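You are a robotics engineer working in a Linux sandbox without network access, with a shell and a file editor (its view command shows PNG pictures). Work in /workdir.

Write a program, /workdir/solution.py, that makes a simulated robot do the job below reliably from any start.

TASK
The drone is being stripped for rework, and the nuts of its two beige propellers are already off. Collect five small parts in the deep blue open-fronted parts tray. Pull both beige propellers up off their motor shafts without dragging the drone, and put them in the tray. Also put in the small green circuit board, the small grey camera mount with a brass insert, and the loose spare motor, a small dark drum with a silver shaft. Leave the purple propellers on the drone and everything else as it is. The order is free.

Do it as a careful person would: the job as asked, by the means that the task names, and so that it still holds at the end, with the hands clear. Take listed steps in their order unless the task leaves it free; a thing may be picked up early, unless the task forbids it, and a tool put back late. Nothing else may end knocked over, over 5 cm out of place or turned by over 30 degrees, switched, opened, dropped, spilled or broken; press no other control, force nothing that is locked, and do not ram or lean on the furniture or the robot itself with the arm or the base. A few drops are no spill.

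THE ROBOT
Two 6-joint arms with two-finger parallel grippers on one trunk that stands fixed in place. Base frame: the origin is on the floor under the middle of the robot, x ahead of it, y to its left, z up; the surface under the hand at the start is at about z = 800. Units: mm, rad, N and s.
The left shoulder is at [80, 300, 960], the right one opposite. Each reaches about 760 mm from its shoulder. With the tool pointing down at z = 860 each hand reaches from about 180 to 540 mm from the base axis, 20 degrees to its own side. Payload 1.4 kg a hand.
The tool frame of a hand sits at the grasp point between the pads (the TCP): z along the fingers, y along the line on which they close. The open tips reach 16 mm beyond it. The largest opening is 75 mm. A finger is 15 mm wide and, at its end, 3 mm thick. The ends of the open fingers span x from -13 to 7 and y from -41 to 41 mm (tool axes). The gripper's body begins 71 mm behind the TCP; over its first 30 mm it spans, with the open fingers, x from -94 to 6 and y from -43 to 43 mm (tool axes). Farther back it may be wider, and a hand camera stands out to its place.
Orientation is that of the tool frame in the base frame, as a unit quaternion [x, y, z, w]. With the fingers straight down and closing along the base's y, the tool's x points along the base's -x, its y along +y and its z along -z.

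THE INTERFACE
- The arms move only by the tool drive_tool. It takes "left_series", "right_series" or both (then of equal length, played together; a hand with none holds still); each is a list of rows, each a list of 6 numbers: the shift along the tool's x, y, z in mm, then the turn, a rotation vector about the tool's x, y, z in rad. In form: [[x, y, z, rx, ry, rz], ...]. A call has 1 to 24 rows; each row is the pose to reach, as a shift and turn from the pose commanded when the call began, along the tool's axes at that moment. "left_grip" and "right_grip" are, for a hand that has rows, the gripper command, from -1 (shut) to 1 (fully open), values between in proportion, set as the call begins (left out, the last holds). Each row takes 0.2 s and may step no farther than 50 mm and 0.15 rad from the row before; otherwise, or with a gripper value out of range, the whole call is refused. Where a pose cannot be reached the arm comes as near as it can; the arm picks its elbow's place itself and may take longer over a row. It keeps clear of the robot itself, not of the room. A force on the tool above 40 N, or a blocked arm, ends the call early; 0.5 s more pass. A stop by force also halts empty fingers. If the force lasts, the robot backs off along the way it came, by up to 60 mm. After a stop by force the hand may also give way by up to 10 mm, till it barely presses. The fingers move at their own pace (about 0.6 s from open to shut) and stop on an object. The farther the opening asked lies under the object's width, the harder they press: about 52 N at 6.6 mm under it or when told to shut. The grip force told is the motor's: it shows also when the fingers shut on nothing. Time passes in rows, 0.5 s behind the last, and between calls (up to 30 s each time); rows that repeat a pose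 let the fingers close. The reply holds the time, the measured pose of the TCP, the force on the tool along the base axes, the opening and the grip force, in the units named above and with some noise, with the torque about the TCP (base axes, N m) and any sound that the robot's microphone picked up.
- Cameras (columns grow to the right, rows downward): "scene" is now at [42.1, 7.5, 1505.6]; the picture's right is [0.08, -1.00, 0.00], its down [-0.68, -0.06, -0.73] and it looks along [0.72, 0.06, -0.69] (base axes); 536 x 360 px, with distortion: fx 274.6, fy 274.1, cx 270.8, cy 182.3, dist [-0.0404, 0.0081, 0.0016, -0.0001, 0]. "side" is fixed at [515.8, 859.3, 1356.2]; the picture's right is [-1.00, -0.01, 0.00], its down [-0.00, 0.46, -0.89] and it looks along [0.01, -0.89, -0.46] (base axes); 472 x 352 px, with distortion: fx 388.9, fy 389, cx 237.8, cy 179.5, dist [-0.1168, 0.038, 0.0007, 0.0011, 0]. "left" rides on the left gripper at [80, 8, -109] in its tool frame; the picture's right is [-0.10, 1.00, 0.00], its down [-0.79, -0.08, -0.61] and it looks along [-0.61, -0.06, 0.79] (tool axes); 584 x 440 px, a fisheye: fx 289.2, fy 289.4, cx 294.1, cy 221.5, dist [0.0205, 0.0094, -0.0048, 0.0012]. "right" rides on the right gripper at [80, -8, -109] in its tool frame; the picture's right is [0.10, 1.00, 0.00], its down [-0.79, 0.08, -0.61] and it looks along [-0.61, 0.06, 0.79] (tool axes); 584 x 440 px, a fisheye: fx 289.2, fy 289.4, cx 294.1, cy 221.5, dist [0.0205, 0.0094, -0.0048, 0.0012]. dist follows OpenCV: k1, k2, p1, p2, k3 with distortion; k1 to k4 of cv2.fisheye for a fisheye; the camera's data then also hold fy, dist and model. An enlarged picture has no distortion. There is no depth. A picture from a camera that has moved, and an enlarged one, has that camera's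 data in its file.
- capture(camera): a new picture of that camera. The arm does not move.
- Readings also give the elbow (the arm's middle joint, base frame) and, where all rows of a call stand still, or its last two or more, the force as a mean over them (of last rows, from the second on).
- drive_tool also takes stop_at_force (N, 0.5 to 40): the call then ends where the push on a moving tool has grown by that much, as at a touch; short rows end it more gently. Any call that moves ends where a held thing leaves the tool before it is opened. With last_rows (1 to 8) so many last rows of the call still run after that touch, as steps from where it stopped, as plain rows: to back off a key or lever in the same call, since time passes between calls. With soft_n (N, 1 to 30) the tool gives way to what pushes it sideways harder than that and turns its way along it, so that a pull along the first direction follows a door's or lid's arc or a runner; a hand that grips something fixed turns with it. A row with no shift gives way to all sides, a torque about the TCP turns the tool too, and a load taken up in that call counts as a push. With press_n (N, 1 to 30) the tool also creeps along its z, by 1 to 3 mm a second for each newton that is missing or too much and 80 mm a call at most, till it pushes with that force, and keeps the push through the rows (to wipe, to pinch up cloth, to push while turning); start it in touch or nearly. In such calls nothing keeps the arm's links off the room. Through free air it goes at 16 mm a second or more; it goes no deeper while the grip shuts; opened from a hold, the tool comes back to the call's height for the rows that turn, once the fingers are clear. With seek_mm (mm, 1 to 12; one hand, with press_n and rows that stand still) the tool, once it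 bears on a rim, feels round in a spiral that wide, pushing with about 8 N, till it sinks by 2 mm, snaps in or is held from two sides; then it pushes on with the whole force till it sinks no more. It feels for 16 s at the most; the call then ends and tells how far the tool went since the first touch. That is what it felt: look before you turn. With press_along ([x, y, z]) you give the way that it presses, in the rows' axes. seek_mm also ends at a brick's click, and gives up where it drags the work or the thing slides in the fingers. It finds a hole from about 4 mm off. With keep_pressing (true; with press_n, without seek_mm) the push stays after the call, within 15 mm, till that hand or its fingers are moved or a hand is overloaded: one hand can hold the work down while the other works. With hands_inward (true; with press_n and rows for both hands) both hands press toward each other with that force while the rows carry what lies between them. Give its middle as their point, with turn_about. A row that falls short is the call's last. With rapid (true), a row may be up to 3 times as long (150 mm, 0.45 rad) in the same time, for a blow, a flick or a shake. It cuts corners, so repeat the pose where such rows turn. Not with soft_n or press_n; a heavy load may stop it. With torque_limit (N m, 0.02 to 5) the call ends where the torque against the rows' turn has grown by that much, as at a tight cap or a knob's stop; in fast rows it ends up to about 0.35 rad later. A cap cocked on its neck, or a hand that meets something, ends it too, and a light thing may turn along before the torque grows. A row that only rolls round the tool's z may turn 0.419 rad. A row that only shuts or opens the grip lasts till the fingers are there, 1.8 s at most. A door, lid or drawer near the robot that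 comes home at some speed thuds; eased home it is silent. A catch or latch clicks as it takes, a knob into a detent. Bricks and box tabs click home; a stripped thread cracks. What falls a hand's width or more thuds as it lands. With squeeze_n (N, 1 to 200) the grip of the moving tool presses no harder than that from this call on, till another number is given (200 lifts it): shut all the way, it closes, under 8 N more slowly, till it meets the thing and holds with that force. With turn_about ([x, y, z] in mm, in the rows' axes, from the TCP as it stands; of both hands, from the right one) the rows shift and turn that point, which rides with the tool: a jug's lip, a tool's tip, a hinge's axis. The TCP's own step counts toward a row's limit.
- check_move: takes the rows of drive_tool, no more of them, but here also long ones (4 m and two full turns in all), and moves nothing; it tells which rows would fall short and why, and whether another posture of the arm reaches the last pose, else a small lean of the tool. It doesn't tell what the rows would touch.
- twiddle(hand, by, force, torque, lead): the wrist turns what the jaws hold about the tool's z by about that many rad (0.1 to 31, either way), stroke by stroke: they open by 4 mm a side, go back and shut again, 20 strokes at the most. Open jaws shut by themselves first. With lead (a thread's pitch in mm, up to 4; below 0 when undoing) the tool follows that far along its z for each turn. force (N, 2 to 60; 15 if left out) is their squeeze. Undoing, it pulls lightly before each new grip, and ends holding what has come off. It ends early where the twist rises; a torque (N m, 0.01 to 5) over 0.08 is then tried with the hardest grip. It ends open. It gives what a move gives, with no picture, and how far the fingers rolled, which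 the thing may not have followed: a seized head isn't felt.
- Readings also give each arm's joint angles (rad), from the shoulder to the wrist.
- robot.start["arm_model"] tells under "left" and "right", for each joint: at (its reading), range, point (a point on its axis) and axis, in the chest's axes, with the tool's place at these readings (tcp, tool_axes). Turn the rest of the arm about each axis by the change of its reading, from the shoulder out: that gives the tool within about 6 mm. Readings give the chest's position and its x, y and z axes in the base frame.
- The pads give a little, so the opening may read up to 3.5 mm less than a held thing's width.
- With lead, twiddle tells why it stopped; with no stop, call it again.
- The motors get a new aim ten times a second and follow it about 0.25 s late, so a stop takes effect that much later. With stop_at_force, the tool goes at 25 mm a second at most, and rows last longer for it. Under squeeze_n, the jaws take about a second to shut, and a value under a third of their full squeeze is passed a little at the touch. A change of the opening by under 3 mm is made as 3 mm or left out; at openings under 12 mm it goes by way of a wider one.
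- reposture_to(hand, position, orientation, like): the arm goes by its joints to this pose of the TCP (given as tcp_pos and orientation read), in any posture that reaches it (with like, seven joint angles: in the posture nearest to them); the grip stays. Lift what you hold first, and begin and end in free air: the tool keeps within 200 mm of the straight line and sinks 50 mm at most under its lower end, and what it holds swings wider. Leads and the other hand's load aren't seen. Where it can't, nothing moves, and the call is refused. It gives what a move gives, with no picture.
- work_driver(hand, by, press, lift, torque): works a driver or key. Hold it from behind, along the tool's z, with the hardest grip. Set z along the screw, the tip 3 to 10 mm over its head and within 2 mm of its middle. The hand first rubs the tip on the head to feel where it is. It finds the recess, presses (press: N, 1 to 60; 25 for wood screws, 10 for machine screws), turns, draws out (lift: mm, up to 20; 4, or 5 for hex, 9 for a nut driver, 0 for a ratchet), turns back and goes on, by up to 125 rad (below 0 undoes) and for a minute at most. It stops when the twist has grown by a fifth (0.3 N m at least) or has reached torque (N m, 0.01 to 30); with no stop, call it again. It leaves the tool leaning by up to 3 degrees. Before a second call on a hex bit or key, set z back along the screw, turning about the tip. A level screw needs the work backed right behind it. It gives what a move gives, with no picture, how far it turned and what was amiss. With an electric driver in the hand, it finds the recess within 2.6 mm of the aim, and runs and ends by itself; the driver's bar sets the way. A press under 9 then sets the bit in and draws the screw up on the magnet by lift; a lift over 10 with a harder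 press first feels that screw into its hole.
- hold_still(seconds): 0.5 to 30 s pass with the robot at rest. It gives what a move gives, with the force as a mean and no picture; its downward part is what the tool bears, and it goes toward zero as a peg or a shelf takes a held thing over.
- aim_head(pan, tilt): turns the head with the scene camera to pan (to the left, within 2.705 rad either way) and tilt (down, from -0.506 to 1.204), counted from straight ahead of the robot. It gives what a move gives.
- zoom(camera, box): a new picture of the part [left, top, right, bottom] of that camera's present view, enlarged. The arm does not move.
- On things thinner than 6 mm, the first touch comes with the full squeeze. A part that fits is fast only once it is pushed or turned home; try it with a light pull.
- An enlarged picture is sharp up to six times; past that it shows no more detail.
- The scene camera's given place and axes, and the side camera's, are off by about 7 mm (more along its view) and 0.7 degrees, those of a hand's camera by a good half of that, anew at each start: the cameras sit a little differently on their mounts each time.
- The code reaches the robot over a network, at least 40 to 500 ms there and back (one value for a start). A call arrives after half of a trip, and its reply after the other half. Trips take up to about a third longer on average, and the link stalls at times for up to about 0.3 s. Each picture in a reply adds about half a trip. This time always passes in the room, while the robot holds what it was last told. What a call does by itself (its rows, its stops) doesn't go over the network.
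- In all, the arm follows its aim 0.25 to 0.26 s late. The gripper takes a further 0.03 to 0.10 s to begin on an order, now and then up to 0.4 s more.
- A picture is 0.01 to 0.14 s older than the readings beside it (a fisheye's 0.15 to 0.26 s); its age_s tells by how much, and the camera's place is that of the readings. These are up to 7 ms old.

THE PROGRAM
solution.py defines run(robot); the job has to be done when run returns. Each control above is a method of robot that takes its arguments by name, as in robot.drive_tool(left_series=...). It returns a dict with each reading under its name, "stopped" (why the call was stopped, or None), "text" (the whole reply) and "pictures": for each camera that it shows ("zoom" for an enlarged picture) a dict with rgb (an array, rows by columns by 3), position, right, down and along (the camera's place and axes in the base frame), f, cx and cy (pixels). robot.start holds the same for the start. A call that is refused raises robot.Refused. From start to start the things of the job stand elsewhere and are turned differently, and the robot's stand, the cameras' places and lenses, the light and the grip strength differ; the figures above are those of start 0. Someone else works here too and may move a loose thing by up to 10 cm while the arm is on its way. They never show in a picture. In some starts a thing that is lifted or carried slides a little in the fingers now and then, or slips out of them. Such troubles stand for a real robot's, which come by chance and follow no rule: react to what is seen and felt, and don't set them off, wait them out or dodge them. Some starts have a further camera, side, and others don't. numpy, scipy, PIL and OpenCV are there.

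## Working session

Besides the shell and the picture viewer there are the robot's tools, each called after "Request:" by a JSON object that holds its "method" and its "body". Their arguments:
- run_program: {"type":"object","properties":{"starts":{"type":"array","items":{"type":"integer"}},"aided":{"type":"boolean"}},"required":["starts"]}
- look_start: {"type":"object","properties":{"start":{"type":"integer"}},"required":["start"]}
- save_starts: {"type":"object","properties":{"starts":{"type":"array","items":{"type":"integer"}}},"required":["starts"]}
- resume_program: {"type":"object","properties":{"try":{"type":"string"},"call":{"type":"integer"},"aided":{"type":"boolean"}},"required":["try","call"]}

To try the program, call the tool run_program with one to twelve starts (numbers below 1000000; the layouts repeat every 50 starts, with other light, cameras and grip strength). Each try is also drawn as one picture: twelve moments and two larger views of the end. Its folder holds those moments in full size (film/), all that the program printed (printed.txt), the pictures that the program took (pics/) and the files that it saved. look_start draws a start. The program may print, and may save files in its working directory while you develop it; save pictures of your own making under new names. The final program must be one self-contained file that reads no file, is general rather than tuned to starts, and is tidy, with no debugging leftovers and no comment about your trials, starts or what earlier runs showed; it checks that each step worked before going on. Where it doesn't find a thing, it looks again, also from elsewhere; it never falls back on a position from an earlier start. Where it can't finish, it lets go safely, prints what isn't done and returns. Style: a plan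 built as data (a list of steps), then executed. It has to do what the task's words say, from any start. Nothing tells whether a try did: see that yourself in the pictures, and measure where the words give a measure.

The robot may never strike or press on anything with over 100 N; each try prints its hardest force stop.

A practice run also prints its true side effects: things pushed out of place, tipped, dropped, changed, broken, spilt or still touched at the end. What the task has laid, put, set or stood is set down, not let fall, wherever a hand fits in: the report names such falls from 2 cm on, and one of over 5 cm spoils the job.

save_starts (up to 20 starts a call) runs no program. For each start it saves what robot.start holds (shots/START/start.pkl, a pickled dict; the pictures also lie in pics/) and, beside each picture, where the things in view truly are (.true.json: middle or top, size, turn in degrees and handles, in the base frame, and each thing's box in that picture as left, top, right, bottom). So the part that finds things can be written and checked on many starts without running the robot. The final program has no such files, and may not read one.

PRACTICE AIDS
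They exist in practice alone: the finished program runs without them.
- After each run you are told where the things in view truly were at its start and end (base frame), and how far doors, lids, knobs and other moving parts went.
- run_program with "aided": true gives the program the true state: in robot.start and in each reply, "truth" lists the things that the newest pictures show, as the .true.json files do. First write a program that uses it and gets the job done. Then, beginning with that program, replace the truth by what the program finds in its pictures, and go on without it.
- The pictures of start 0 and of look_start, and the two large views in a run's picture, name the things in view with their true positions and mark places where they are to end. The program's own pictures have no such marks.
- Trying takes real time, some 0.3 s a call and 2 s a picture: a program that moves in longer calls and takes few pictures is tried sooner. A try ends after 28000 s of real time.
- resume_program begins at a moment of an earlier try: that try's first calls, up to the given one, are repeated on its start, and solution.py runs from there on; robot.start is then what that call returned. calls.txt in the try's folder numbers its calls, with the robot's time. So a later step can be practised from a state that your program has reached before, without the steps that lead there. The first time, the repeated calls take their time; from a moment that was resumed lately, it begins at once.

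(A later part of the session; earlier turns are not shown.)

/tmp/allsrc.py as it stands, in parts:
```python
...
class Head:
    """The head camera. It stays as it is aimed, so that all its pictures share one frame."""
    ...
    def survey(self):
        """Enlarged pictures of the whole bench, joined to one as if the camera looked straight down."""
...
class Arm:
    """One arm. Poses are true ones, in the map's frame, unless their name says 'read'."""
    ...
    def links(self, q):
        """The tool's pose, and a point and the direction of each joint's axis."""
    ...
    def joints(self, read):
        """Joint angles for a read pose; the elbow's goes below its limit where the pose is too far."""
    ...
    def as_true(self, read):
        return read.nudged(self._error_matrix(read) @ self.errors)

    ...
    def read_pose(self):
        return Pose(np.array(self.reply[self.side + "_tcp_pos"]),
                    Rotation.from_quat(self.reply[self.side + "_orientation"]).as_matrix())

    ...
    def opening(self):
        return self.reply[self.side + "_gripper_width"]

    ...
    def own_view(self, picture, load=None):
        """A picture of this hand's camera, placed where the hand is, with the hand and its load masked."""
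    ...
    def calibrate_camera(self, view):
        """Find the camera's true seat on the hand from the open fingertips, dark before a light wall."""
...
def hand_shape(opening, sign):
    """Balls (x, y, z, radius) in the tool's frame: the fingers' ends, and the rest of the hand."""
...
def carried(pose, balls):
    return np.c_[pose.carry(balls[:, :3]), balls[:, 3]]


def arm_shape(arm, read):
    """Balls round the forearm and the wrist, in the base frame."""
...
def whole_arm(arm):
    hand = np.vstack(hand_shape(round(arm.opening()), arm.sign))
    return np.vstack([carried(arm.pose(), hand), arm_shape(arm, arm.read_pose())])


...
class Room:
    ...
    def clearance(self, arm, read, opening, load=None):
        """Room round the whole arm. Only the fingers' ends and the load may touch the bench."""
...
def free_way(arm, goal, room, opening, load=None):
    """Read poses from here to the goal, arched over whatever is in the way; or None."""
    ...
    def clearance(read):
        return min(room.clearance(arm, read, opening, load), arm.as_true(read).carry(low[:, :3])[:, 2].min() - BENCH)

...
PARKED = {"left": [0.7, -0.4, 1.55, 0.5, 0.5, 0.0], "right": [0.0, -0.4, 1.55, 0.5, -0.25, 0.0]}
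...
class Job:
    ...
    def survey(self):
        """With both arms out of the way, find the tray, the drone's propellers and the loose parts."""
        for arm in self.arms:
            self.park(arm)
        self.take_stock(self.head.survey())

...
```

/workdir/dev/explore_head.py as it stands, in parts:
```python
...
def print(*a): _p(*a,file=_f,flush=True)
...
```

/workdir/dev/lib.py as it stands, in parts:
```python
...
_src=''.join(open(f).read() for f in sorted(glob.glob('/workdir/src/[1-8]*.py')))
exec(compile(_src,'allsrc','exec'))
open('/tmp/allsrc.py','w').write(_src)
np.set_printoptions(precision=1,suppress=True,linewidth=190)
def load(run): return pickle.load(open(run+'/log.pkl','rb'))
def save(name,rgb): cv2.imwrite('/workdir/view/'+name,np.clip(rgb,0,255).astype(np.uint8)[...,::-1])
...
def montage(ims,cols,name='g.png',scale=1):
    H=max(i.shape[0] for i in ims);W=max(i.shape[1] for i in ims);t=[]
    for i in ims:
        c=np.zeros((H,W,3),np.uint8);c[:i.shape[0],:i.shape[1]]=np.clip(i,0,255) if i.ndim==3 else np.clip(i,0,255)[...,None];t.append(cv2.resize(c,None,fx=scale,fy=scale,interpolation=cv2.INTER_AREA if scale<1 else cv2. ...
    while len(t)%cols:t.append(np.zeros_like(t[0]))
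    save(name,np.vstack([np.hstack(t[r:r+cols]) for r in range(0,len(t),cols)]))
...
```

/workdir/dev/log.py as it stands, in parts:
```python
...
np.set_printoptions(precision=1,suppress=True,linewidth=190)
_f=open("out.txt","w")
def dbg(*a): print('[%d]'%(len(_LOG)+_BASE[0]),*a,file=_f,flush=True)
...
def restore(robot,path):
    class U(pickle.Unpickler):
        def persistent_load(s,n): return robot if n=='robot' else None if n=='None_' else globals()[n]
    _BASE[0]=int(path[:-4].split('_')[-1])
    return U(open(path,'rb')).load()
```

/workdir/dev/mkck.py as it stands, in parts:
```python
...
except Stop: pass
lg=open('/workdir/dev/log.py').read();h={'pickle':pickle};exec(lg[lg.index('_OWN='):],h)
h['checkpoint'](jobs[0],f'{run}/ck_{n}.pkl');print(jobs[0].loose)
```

View /workdir/view/g.png

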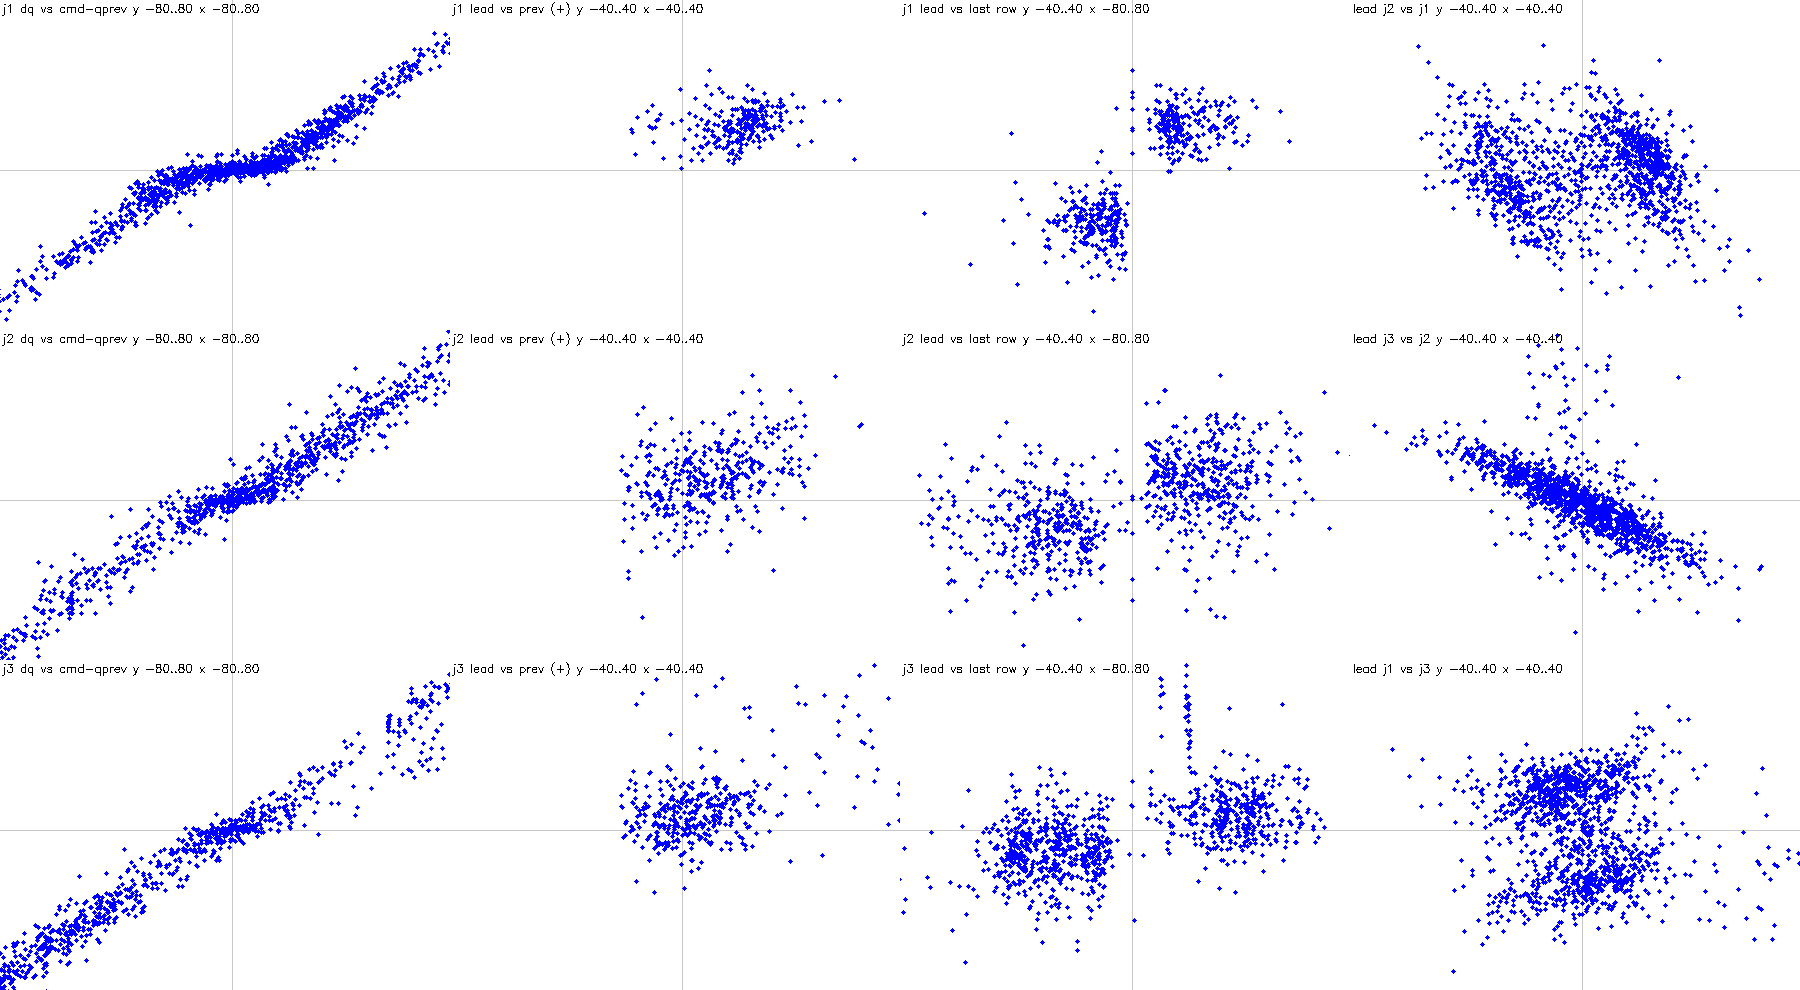

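```bash
cd /workdir && cat > /tmp/e.py <<'EOF'
exec(open('/workdir/dev/lib.py').read())
np.set_printoptions(precision=1,suppress=True,linewidth=220,formatter={'float':lambda v:'%6.1f'%v})
start,log=load('runs/024_start5')
class R: pass
r=R();r.start=start;a=Arm(r,'left');b=Arm(r,'right')
for n in range(463,487):
    name,kw,o=log[n]
    if name!='drive_tool': continue
    a.reply=b.reply=o;q=a.joints(a.read_pose());J=np.array(o['left_joint angles'])
    print(n+1,np.array([q[0]+J[0],q[1]-J[1],q[2]-J[3],q[3]-J[4]])*1e3,J[[1,3,4]]*1e3,o['left_tcp_pos'],'right',o['right_tcp_pos'],o['right_orientation'],o['right_joint angles'][1:5], round(o['clock']-log[n-1][2].get('clock',0),1),len(kw['left_series']))
EOF
python3 /tmp/e.py
```

```text
465 [   0.9   -2.8    5.8   -2.8] [ 960.0  791.0 1236.0] [482.7, 530.7, 882.1] right [408.1, -257.6, 1293.4] [-0.083, 0.728, 0.093, 0.674] [-0.403, 0.0, 1.564, 0.489] 838.9 3
466 [   0.6   -2.9    2.9   -2.1] [ 965.0  887.0 1148.0] [481.9, 528.7, 856.4] right [408.1, -257.7, 1293.4] [-0.083, 0.728, 0.093, 0.674] [-0.403, 0.0, 1.564, 0.489] 1.2 2
468 [   0.3   -0.0    1.2   -0.6] [ 956.0  963.0 1068.0] [481.8, 529.5, 840.5] right [408.1, -257.7, 1293.4] [-0.083, 0.728, 0.092, 0.674] [-0.403, 0.0, 1.564, 0.489] 842.8 1
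469 [  -0.8   -0.8    4.1   -2.2] [ 956.0  988.0 1028.0] [484.2, 530.5, 833.8] right [408.1, -257.6, 1293.4] [-0.083, 0.728, 0.093, 0.674] [-0.403, 0.0, 1.564, 0.489] 1.3 2
470 [   0.6   -3.0    4.9   -3.1] [ 958.0 1009.0 1014.0] [481.5, 530.3, 828.5] right [408.1, -257.7, 1293.4] [-0.083, 0.728, 0.093, 0.674] [-0.403, 0.0, 1.564, 0.489] 1.2 1
471 [   0.5   -3.1    3.6   -3.7] [ 958.0 1009.0 1018.0] [481.1, 530.1, 828.9] right [408.1, -257.7, 1293.4] [-0.083, 0.728, 0.093, 0.674] [-0.403, 0.0, 1.564, 0.489] 1.0 1
472 [  -1.0   -2.2    3.9   -2.6] [ 956.0  990.0 1028.0] [483.6, 531.1, 834.0] right [408.1, -257.7, 1293.4] [-0.083, 0.728, 0.093, 0.674] [-0.403, 0.0, 1.564, 0.489] 1.1 1
473 [  -1.5   -1.3    1.2    1.2] [ 960.0 1021.0  977.0] [485.9, 533.0, 824.7] right [408.1, -257.7, 1293.4] [-0.083, 0.728, 0.093, 0.674] [-0.403, 0.0, 1.564, 0.489] 1.9 5
474 [  -1.2   -2.6    2.3   -1.0] [ 955.0  983.0 1051.0] [480.3, 530.0, 836.9] right [408.1, -257.7, 1293.4] [-0.083, 0.728, 0.093, 0.674] [-0.403, 0.0, 1.564, 0.489] 1.7 4
475 [  -0.9    0.6   -1.5    2.3] [ 955.0  981.0 1040.0] [483.3, 530.9, 836.8] right [407.9, -257.9, 1293.3] [-0.083, 0.728, 0.093, 0.674] [-0.403, 0.0, 1.564, 0.489] 1.2 2
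476 [   0.5    0.2   -1.5    0.5] [ 955.0  990.0 1021.0] [485.3, 532.7, 834.7] right [407.9, -257.9, 1293.3] [-0.083, 0.728, 0.093, 0.674] [-0.403, 0.0, 1.564, 0.489] 1.1 1
477 [  -0.2   -1.2    1.5   -1.3] [ 956.0 1016.0 1011.0] [481.1, 529.5, 827.7] right [407.9, -257.9, 1293.3] [-0.083, 0.728, 0.093, 0.674] [-0.403, 0.0, 1.564, 0.489] 1.1 1
478 [  -0.5   -1.3    1.5   -0.1] [ 955.0 1011.0 1018.0] [480.8, 529.2, 829.5] right [407.9, -257.9, 1293.3] [-0.083, 0.728, 0.093, 0.674] [-0.403, 0.0, 1.564, 0.489] 1.1 1
479 [  -0.3   -1.4    2.4   -1.3] [ 958.0 1037.0  967.0] [484.4, 532.3, 821.4] right [407.9, -257.9, 1293.3] [-0.083, 0.729, 0.092, 0.674] [-0.403, 0.0, 1.564, 0.489] 1.9 5
480 [  -1.0    0.5   -1.1    1.7] [ 955.0  981.0 1049.0] [481.2, 530.3, 836.8] right [407.9, -257.9, 1293.3] [-0.083, 0.728, 0.093, 0.674] [-0.403, 0.0, 1.564, 0.489] 1.7 4
481 [  -1.2   -3.1    3.0   -1.5] [ 955.0  990.0 1030.0] [483.5, 530.7, 835.1] right [407.9, -257.9, 1293.3] [-0.083, 0.728, 0.093, 0.674] [-0.403, 0.0, 1.564, 0.489] 1.1 1
482 [  -0.3   -0.5   -0.4    1.0] [ 955.0 1016.0 1011.0] [480.7, 530.3, 828.3] right [407.9, -257.9, 1293.3] [-0.083, 0.728, 0.093, 0.674] [-0.403, 0.0, 1.564, 0.489] 1.1 1
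483 [  -0.7   -1.0   -0.8    1.9] [ 955.0 1011.0 1018.0] [480.5, 530.0, 829.9] right [407.9, -257.9, 1293.3] [-0.083, 0.728, 0.093, 0.674] [-0.403, 0.0, 1.564, 0.489] 1.1 1
484 [   0.4   -0.2    0.3    1.2] [ 953.0  986.0 1025.0] [485.7, 531.6, 836.4] right [407.9, -257.9, 1293.3] [-0.083, 0.728, 0.093, 0.674] [-0.403, 0.0, 1.564, 0.489] 1.1 1
485 [   0.2   -2.5    3.8   -2.5] [ 960.0 1019.0  969.0] [488.9, 533.4, 825.1] right [407.9, -257.9, 1293.3] [-0.083, 0.728, 0.093, 0.674] [-0.403, 0.0, 1.564, 0.489] 1.8 5
486 [  -0.4    1.7   -4.3    2.7] [ 956.0  953.0 1058.0] [486.9, 531.9, 843.5] right [407.9, -257.9, 1293.3] [-0.083, 0.728, 0.093, 0.674] [-0.403, 0.0, 1.564, 0.489] 1.7 4
487 [  -0.1    0.7   -1.0    0.4] [ 759.0  728.0 1304.0] [483.9, 530.5, 991.0] right [407.9, -257.9, 1293.3] [-0.083, 0.728, 0.093, 0.674] [-0.403, 0.0, 1.564, 0.489] 1.8 5
```

```bash
cd /workdir && ls -la runs/024_start12 | head -30; grep -v "joint\|meet the other" runs/024_start12/out.txt | tail -5 | cut -c1-200; sed -n '275,292p' runs/024_start12/calls.txt | cut -c1-260; sed -n '/^\[28[1-9]\]/p;/^\[30[0-3]\]/p' runs/024_start12/out.txt | cut -c1-200 | head -14; tail -2 runs/024_start12/out.txt | cut -c1-200
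```

```text
total 111104
drwxr-xr-x  4 agent agent     4096 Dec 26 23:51 .
drwxr-xr-x 44 agent agent     4096 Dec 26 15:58 ..
-rw-r--r--  1 agent agent   199074 Jan  1  1970 calls.txt
-rw-r--r--  1 agent agent 13885796 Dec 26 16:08 ck_128.pkl
-rw-r--r--  1 agent agent 13893891 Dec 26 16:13 ck_179.pkl
-rw-r--r--  1 agent agent 13882175 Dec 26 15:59 ck_18.pkl
-rw-r--r--  1 agent agent 13891837 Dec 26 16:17 ck_233.pkl
-rw-r--r--  1 agent agent 13900280 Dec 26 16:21 ck_280.pkl
-rw-r--r--  1 agent agent 13883726 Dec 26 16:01 ck_36.pkl
-rw-r--r--  1 agent agent 13885530 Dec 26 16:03 ck_67.pkl
-rw-r--r--  1 agent agent 13885738 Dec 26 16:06 ck_98.pkl
drwxr-xr-x  2 agent agent     4096 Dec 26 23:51 film
-rw-r--r--  1 agent agent  1154193 Jan  1  1970 film.png
-rw-r--r--  1 agent agent  1173645 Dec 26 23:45 out.txt
drwxr-xr-x  2 agent agent     4096 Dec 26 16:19 pics
-rw-r--r--  1 agent agent       71 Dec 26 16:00 printed.txt
-rw-r--r--  1 agent agent    78094 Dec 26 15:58 solution.py
[274] lift [-0.4  2.1 20.4  0.4  1.5  0.5] 0.8 T[619, -28, 860, -89, 2] T[671, -120, 853, 117, 0]
[275] lift [ 0.2  1.4 25.7  0.   0.7  0.3] 0.8 T[620, -28, 866, -90, 1] T[671, -120, 853, 117, 0]
[276] lift [ 0.9  1.1 29.4 -0.2  0.4  0.3] 0.8 T[620, -29, 870, -90, 0] T[671, -120, 853, 117, 0]
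[280] released T[671, -120, 853, 117, 0]
[280] STEP put the second propeller in the tray 504.7
275 496.5 s drive_tool
276 497.8 s drive_tool
277 499.2 s drive_tool
278 501.5 s drive_tool
279 503.0 s drive_tool
280 504.7 s drive_tool
281 505.9 s drive_tool
282 507.0 s drive_tool
283 508.1 s drive_tool
284 509.1 s drive_tool
285 510.2 s drive_tool
286 511.3 s drive_tool
287 512.4 s drive_tool
288 513.4 s drive_tool
289 514.5 s drive_tool
290 515.6 s drive_tool
291 516.6 s drive_tool
292 517.7 s drive_tool
[281] TEXT right hand out of reach, approached as far as the arm can: row 1 (row 1: the arm would meet the other arm; short by 20.0 mm and 0.052 rad)
[282] TEXT right hand out of reach, approached as far as the arm can: row 1 (row 1: the arm would meet the other arm; short by 29.0 mm and 0.087 rad)
[283] TEXT right hand out of reach, approached as far as the arm can: row 1 (row 1: the arm would meet the other arm; short by 30.0 mm and 0.087 rad)
[284] TEXT right hand out of reach, approached as far as the arm can: row 1 (row 1: the arm would meet the other arm; short by 28.0 mm and 0.087 rad)
[285] TEXT right hand out of reach, approached as far as the arm can: row 1 (row 1: the arm would meet the other arm; short by 30.0 mm and 0.087 rad)
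[286] TEXT right hand out of reach, approached as far as the arm can: row 1 (row 1: the arm would meet the other arm; short by 31.0 mm and 0.087 rad)
[287] TEXT right hand out of reach, approached as far as the arm can: row 1 (row 1: the arm would meet the other arm; short by 31.0 mm and 0.087 rad)
[288] TEXT right hand out of reach, approached as far as the arm can: row 1 (row 1: the arm would meet the other arm; short by 31.0 mm and 0.087 rad)
[289] TEXT right hand out of reach, approached as far as the arm can: row 1 (row 1: the arm would meet the other arm; short by 29.0 mm and 0.087 rad)
[300] TEXT right hand out of reach, approached as far as the arm can: row 1 (row 1: the arm would meet the other arm; short by 30.0 mm and 0.087 rad)
[301] TEXT right hand out of reach, approached as far as the arm can: row 1 (row 1: the arm would meet the other arm; short by 29.0 mm and 0.087 rad)
[302] TEXT right hand out of reach, approached as far as the arm can: row 1 (row 1: the arm would meet the other arm; short by 29.0 mm and 0.087 rad)
[303] TEXT right hand out of reach, approached as far as the arm can: row 1 (row 1: the arm would meet the other arm; short by 29.0 mm and 0.087 rad)
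[8051] TEXT right hand out of reach, approached as far as the arm can: row 1 (row 1: the arm would meet the other arm; short by 25.0 mm and 0.07 rad)
[8052] TEXT right hand out of reach, approached as far as the arm can: row 1 (row 1: the arm would meet the other arm; short by 25.0 mm and 0.07 rad)
```

```bash
cd /workdir && cat > /tmp/f.py <<'EOF'
exec(open('/workdir/dev/lib.py').read())
exec(open('/workdir/dev/log.py').read().replace('_f=open("out.txt","w")','_f=sys.stdout'))
job=restore(None,'runs/024_start12/ck_280.pkl')
for a in job.arms:
    q=a.joints(a.read_pose());print(a.side,a.read_pose().p,q*57.3);print(a.links(q)[1])
r=job.right
room=job.room(r)
way=free_way(r,r.links(PARKED['right'])[0],room,r.opening())
print(room.clearance(r,r.commanded,0))
L=whole_arm(job.left)
for w in [r.commanded]+way[:8]:
    hand=np.vstack(hand_shape(0,r.sign));B=np.vstack([carried(r.as_true(w),hand),arm_shape(r,w)])
    D=cdist(B[:,:3],L[:,:3])-B[:,3:]-L[:,3];i,j=np.unravel_index(D.argmin(),D.shape)
    print(w.p,r.joints(w)*57.3,round(room.clearance(r,w,0)),round(D.min()),B[i],L[j],i-len(hand),j-len(L))
EOF
python3 /tmp/f.py; ls runs/024_start12/film
```

```text
left [577.5   3.6 913.2] [-44.7  53.9  74.   -5.2 -51.3  58.6]
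[[  59.9  300.   959.9]
 [  74.1  285.9  959.9]
 [ 225.7  136.  1115.6]
 [ 389.5  -25.9 1012.7]
 [ 433.8  -69.7  972.8]
 [ 433.8  -69.7  972.8]]
right [ 583.9 -213.2  927.3] [  4.2  25.1 101.4   9.6  -1.4  87.7]
[[  59.9 -300.   959.9]
 [  79.8 -298.5  959.9]
 [ 191.7 -290.3 1198.9]
 [ 423.6 -273.2 1101.1]
 [ 474.7 -269.4 1047.7]
 [ 474.7 -269.4 1047.7]]
-2.286589899869682
[ 585.8 -211.3  937.8] [  4.4  24.3 100.7  10.1  -1.4  87.9] -2 6 [ 485.  -146.7 1015.    19. ] [ 456.8  -92.5 1023.4   37. ] -1 -1
[ 583.6 -211.9  971.1] [  4.2  20.6 100.1  11.1  -2.   83.5] -2 6 [ 474.  -150.2 1037.7   19. ] [ 456.8  -92.5 1023.4   37. ] -1 -1
[ 579.2 -212.9 1003.9] [ 4.  16.8 99.5 12.  -2.7 79.1] 8 16 [ 462.  -154.4 1059.2   19. ] [ 456.8  -92.5 1023.4   37. ] -1 -1
[ 572.7 -214.3 1036.3] [ 3.8 13.  98.9 12.9 -3.3 74.7] 24 32 [ 449.  -159.4 1079.5   19. ] [ 456.8  -92.5 1023.4   37. ] -1 -1
[ 564.1 -216.  1068.1] [ 3.5  9.2 98.4 13.8 -4.  70.3] 43 51 [ 435.2 -164.9 1098.8   19. ] [ 456.8  -92.5 1023.4   37. ] -1 -1
[ 555.  -218.3 1091.8] [ 3.3  6.2 97.6 15.  -4.8 64.8] 59 67 [ 421.8 -172.5 1110.6   19. ] [ 456.8  -92.5 1023.4   37. ] -1 -1
[ 544.7 -220.9 1115. ] [ 3.   3.3 96.9 16.2 -5.6 59.3] 77 85 [ 408.4 -181.  1121.8   19. ] [ 456.8  -92.5 1023.4   37. ] -1 -1
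[ 533.3 -223.8 1137.7] [ 2.7  0.3 96.1 17.3 -6.4 53.8] 95 103 [ 395.2 -190.3 1132.6   19. ] [ 456.8  -92.5 1023.4   37. ] -1 -1
[ 521.  -227.  1159.8] [ 2.4 -2.7 95.4 18.5 -7.2 48.3] 114 122 [ 382.1 -200.4 1143.    19. ] [ 456.8  -92.5 1023.4   37. ] -1 -1
00_0s.png
01_162s.png
02_481s.png
03_898s.png
04_1673s.png
05_2281s.png
06_3105s.png
07_4230s.png
08_5757s.png
09_6717s.png
10_7836s.png
11_8839s.png
```

```bash
cd /workdir && cat > /tmp/g.py <<'EOF'
exec(open('/workdir/dev/lib.py').read())
ims=[]
for st,ns in ((6,(6,20,35)),(5,(20,23,43))):
    start,log=load('runs/024_start%d'%st)
    for n in ns:
        while log[n][0]!='capture': n-=1
        ims.append(list(log[n][2]['pictures'].values())[0]['rgb'])
montage(ims,3)
EOF
python3 /tmp/g.py
```

```text
(no output)
```

View /workdir/view/g.png

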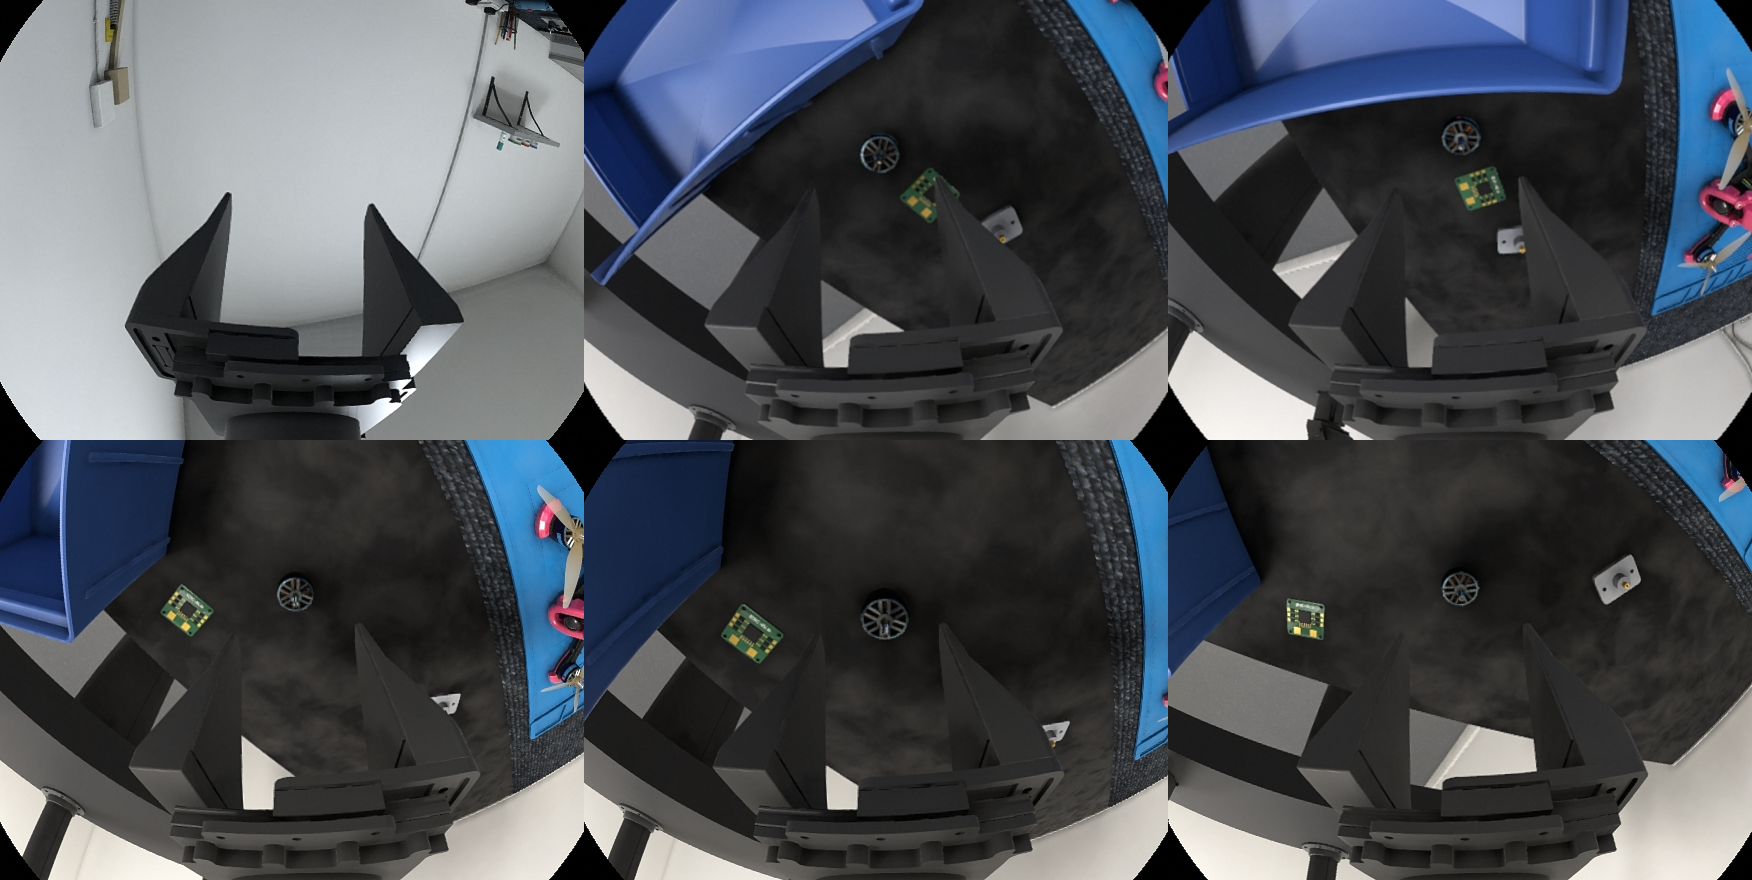

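```bash
cd /workdir && cat > /tmp/h.py <<'EOF'
src=open('/workdir/dev/lib.py').read()
exec(src.replace("exec(compile(_src","""_src=_src.replace("        if np.linalg.norm(right - left - [0","        print('resid',right-left-[0,2*half,0],seat-self.camera.p,end=' ')\\n        if np.linalg.norm(right - left - [0")
exec(compile(_src""",1))
import os
for run in sorted(glob.glob('runs/024_*')):
    if not os.path.exists(run+'/log.pkl'): continue
    start,log=load(run)
    class R: pass
    r=R();r.start=start
    for side in ('left','right'):
        a=Arm(r,side)
        n=next(i for i,(nm,kw,o) in enumerate(log) if nm=='capture' and kw['camera']==side)
        a.reply=log[n-1][2]
        print(run,side,a.camera.p,a.opening(),end=' ');print(a.calibrate_camera(a.own_view(log[n][2]['pictures'][side])))
EOF
python3 /tmp/h.py
```

```text
runs/024_start1 left [  79.6    6.9 -109.6] 75.0 resid [ 0.2 -0.   0.1] [ 3.3 -3.7 -1.1] True
runs/024_start1 right [  80.4   -7.4 -109.7] 75.0 resid [ 0.5 -0.   0.3] [-3.5 -0.8  0.6] True
runs/024_start11 left [  79.8    6.3 -109.2] 74.9 resid [-0.1 -0.  -0.1] [ 6.8 -1.7 -8.4] True
runs/024_start11 right [  80.1   -7.7 -110. ] 74.9 resid [ 0.3 -0.   0.2] [ 3.2  0.1 -1.1] True
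runs/024_start16 left [  80.9    7.8 -109.5] 75.0 resid [ 0.1 -0.   0. ] [-2.8  3.  -0.5] True
runs/024_start16 right [  79.8   -7.7 -109.7] 75.0 resid [ 0.1 -0.   0.1] [-1.1  4.2  0.6] True
runs/024_start3 left [  80.1    7.  -109.6] 75.1 resid [ 0.2 -0.   0.1] [2.  1.8 1.8] True
runs/024_start3 right [  80.1   -7.4 -109.6] 75.1 resid [-0.1 -0.  -0.1] [3.4 4.3 1.1] True
runs/024_start4 left [  79.8    8.1 -108.6] 75.0 resid [ 0. -0.  0.] [10.3  5.5 -6. ] True
runs/024_start4 right [  79.5   -8.  -110.1] 75.0 resid [-0.2 -0.  -0.1] [-2.1 -2.4  5.3] True
runs/024_start5 left [  80.5    8.7 -109.5] 75.0 resid [-0.8 -0.  -0.5] [-2.8 -2.5  5.7] True
runs/024_start5 right [  80.    -8.2 -109.5] 75.0 resid [-0. -0. -0.] [-2.5  1.4  4.7] True
runs/024_start6 left [  80.1    8.7 -109.8] 75.2 resid [ 0.3 -0.   0.2] [-5.7 -0.   5.7] True
runs/024_start6 right [  77.4   -8.1 -106.4] 75.2 resid [ 0. -0.  0.] [12.4 -3.8 -8.1] False
```

```bash
cd /workdir && cat dev/replay.py | head -30; cat dev/layouts.py; cat > dev/views.py <<'EOF'
# collect survey views and hand views (with truth) from runs into /tmp/views.pkl
exec(open('/workdir/dev/lib.py').read())
import os
class Replay:
    def __init__(s,log,n): s.log,s.n=log,n
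    def __getattr__(s,name):
        def f(**kw):
            nm,_,o=s.log[s.n];assert nm==name,(nm,name);s.n+=1;return o
        return f
def views(run,most=4):
    start,log=load(run);out=[];ns=0
    for n,(nm,kw,o) in enumerate(log):
        if nm=='capture' and kw['camera']=='scene' and n+8<len(log) and all(log[n+k][0]=='zoom' for k in range(1,9)):
            ns+=1
            if ns>most: continue
            h=Head.__new__(Head);h.robot=Replay(log,n);h.twist=np.zeros(6)
            out.append((run,n+1,'survey',h.survey(),o.get('truth')))
    return out
EOF
du -sh runs; df -h /tmp /workdir | cat
```

```text
# replay(run): runs that try's own solution.py against its log; returns kept views
def replay(run):
    st,log=load(run);it=iter(log);kept=[]
    class R:
        start=st
        class Refused(Exception): pass
        def __getattr__(s,n):
            def f(**kw):
                name,_,o=next(it);assert name==n,(name,n);return o
            return f
    src=open(run+'/solution.py').read();src=src[:src.index('# ---- development only')]
    g={'dbg':lambda *a:None,'T':lambda *a:'','keep':lambda *a:None,'__name__':'__main__'};exec(compile(src,'sol','exec'),g)
    def wrapm(cls,name,tag):
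        o=getattr(cls,name)
        def f(s,*a):
            v=o(s,*a);w=View.__new__(View);w.__dict__=dict(v.__dict__);w.pose=Pose(v.pose.p,v.pose.R);kept.append((tag,len(log)-it.__length_hint__(),w));return v
        setattr(cls,name,f)
    wrapm(g['Head'],'survey','survey');wrapm(g['Job'],'look','look')
    try: g['run'](R())
    except (StopIteration,AssertionError) as e: print('replay ended',e)
    return kept
def layout(i):
    T=truths(i);g=lambda n:[t for t in T if t['name']==n]
    P=sorted([t for t in g('propeller') ],key=lambda t:t['centre'][0])
    b=[t for t in P if t['size'][:2]==[102.0,114.0]][0]['centre'];d=np.array([b[0]-696,b[1]+124,0])
    bn=g('parts bin')[0];th=lambda t,k:Thing(k,np.array(t['centre']),rad(t['yaw']))
    tray=Thing('tray',np.array([*bn['centre'][:2],800]),rad(bn['yaw']-90))
    parts={k:[th(t,k) for t in g(n) if t['centre'][2]!=806] for k,n in(('board','circuit board'),('mount','printed camera mount'),('motor','spare motor'))}
    return dict(d=d,A=Thing('propeller',np.array([703,70,842.])+d,rad(4)),B=Thing('propeller',np.array([698,-111,842.])+d,rad(33)),tray=tray,**{k:v[0] for k,v in parts.items() if v})
4.2G	runs
Filesystem      Size  Used Avail Use% Mounted on
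/dev/vda        252G  5.7G   76G   7% /
/dev/vda        252G  5.7G   76G   7% /
```

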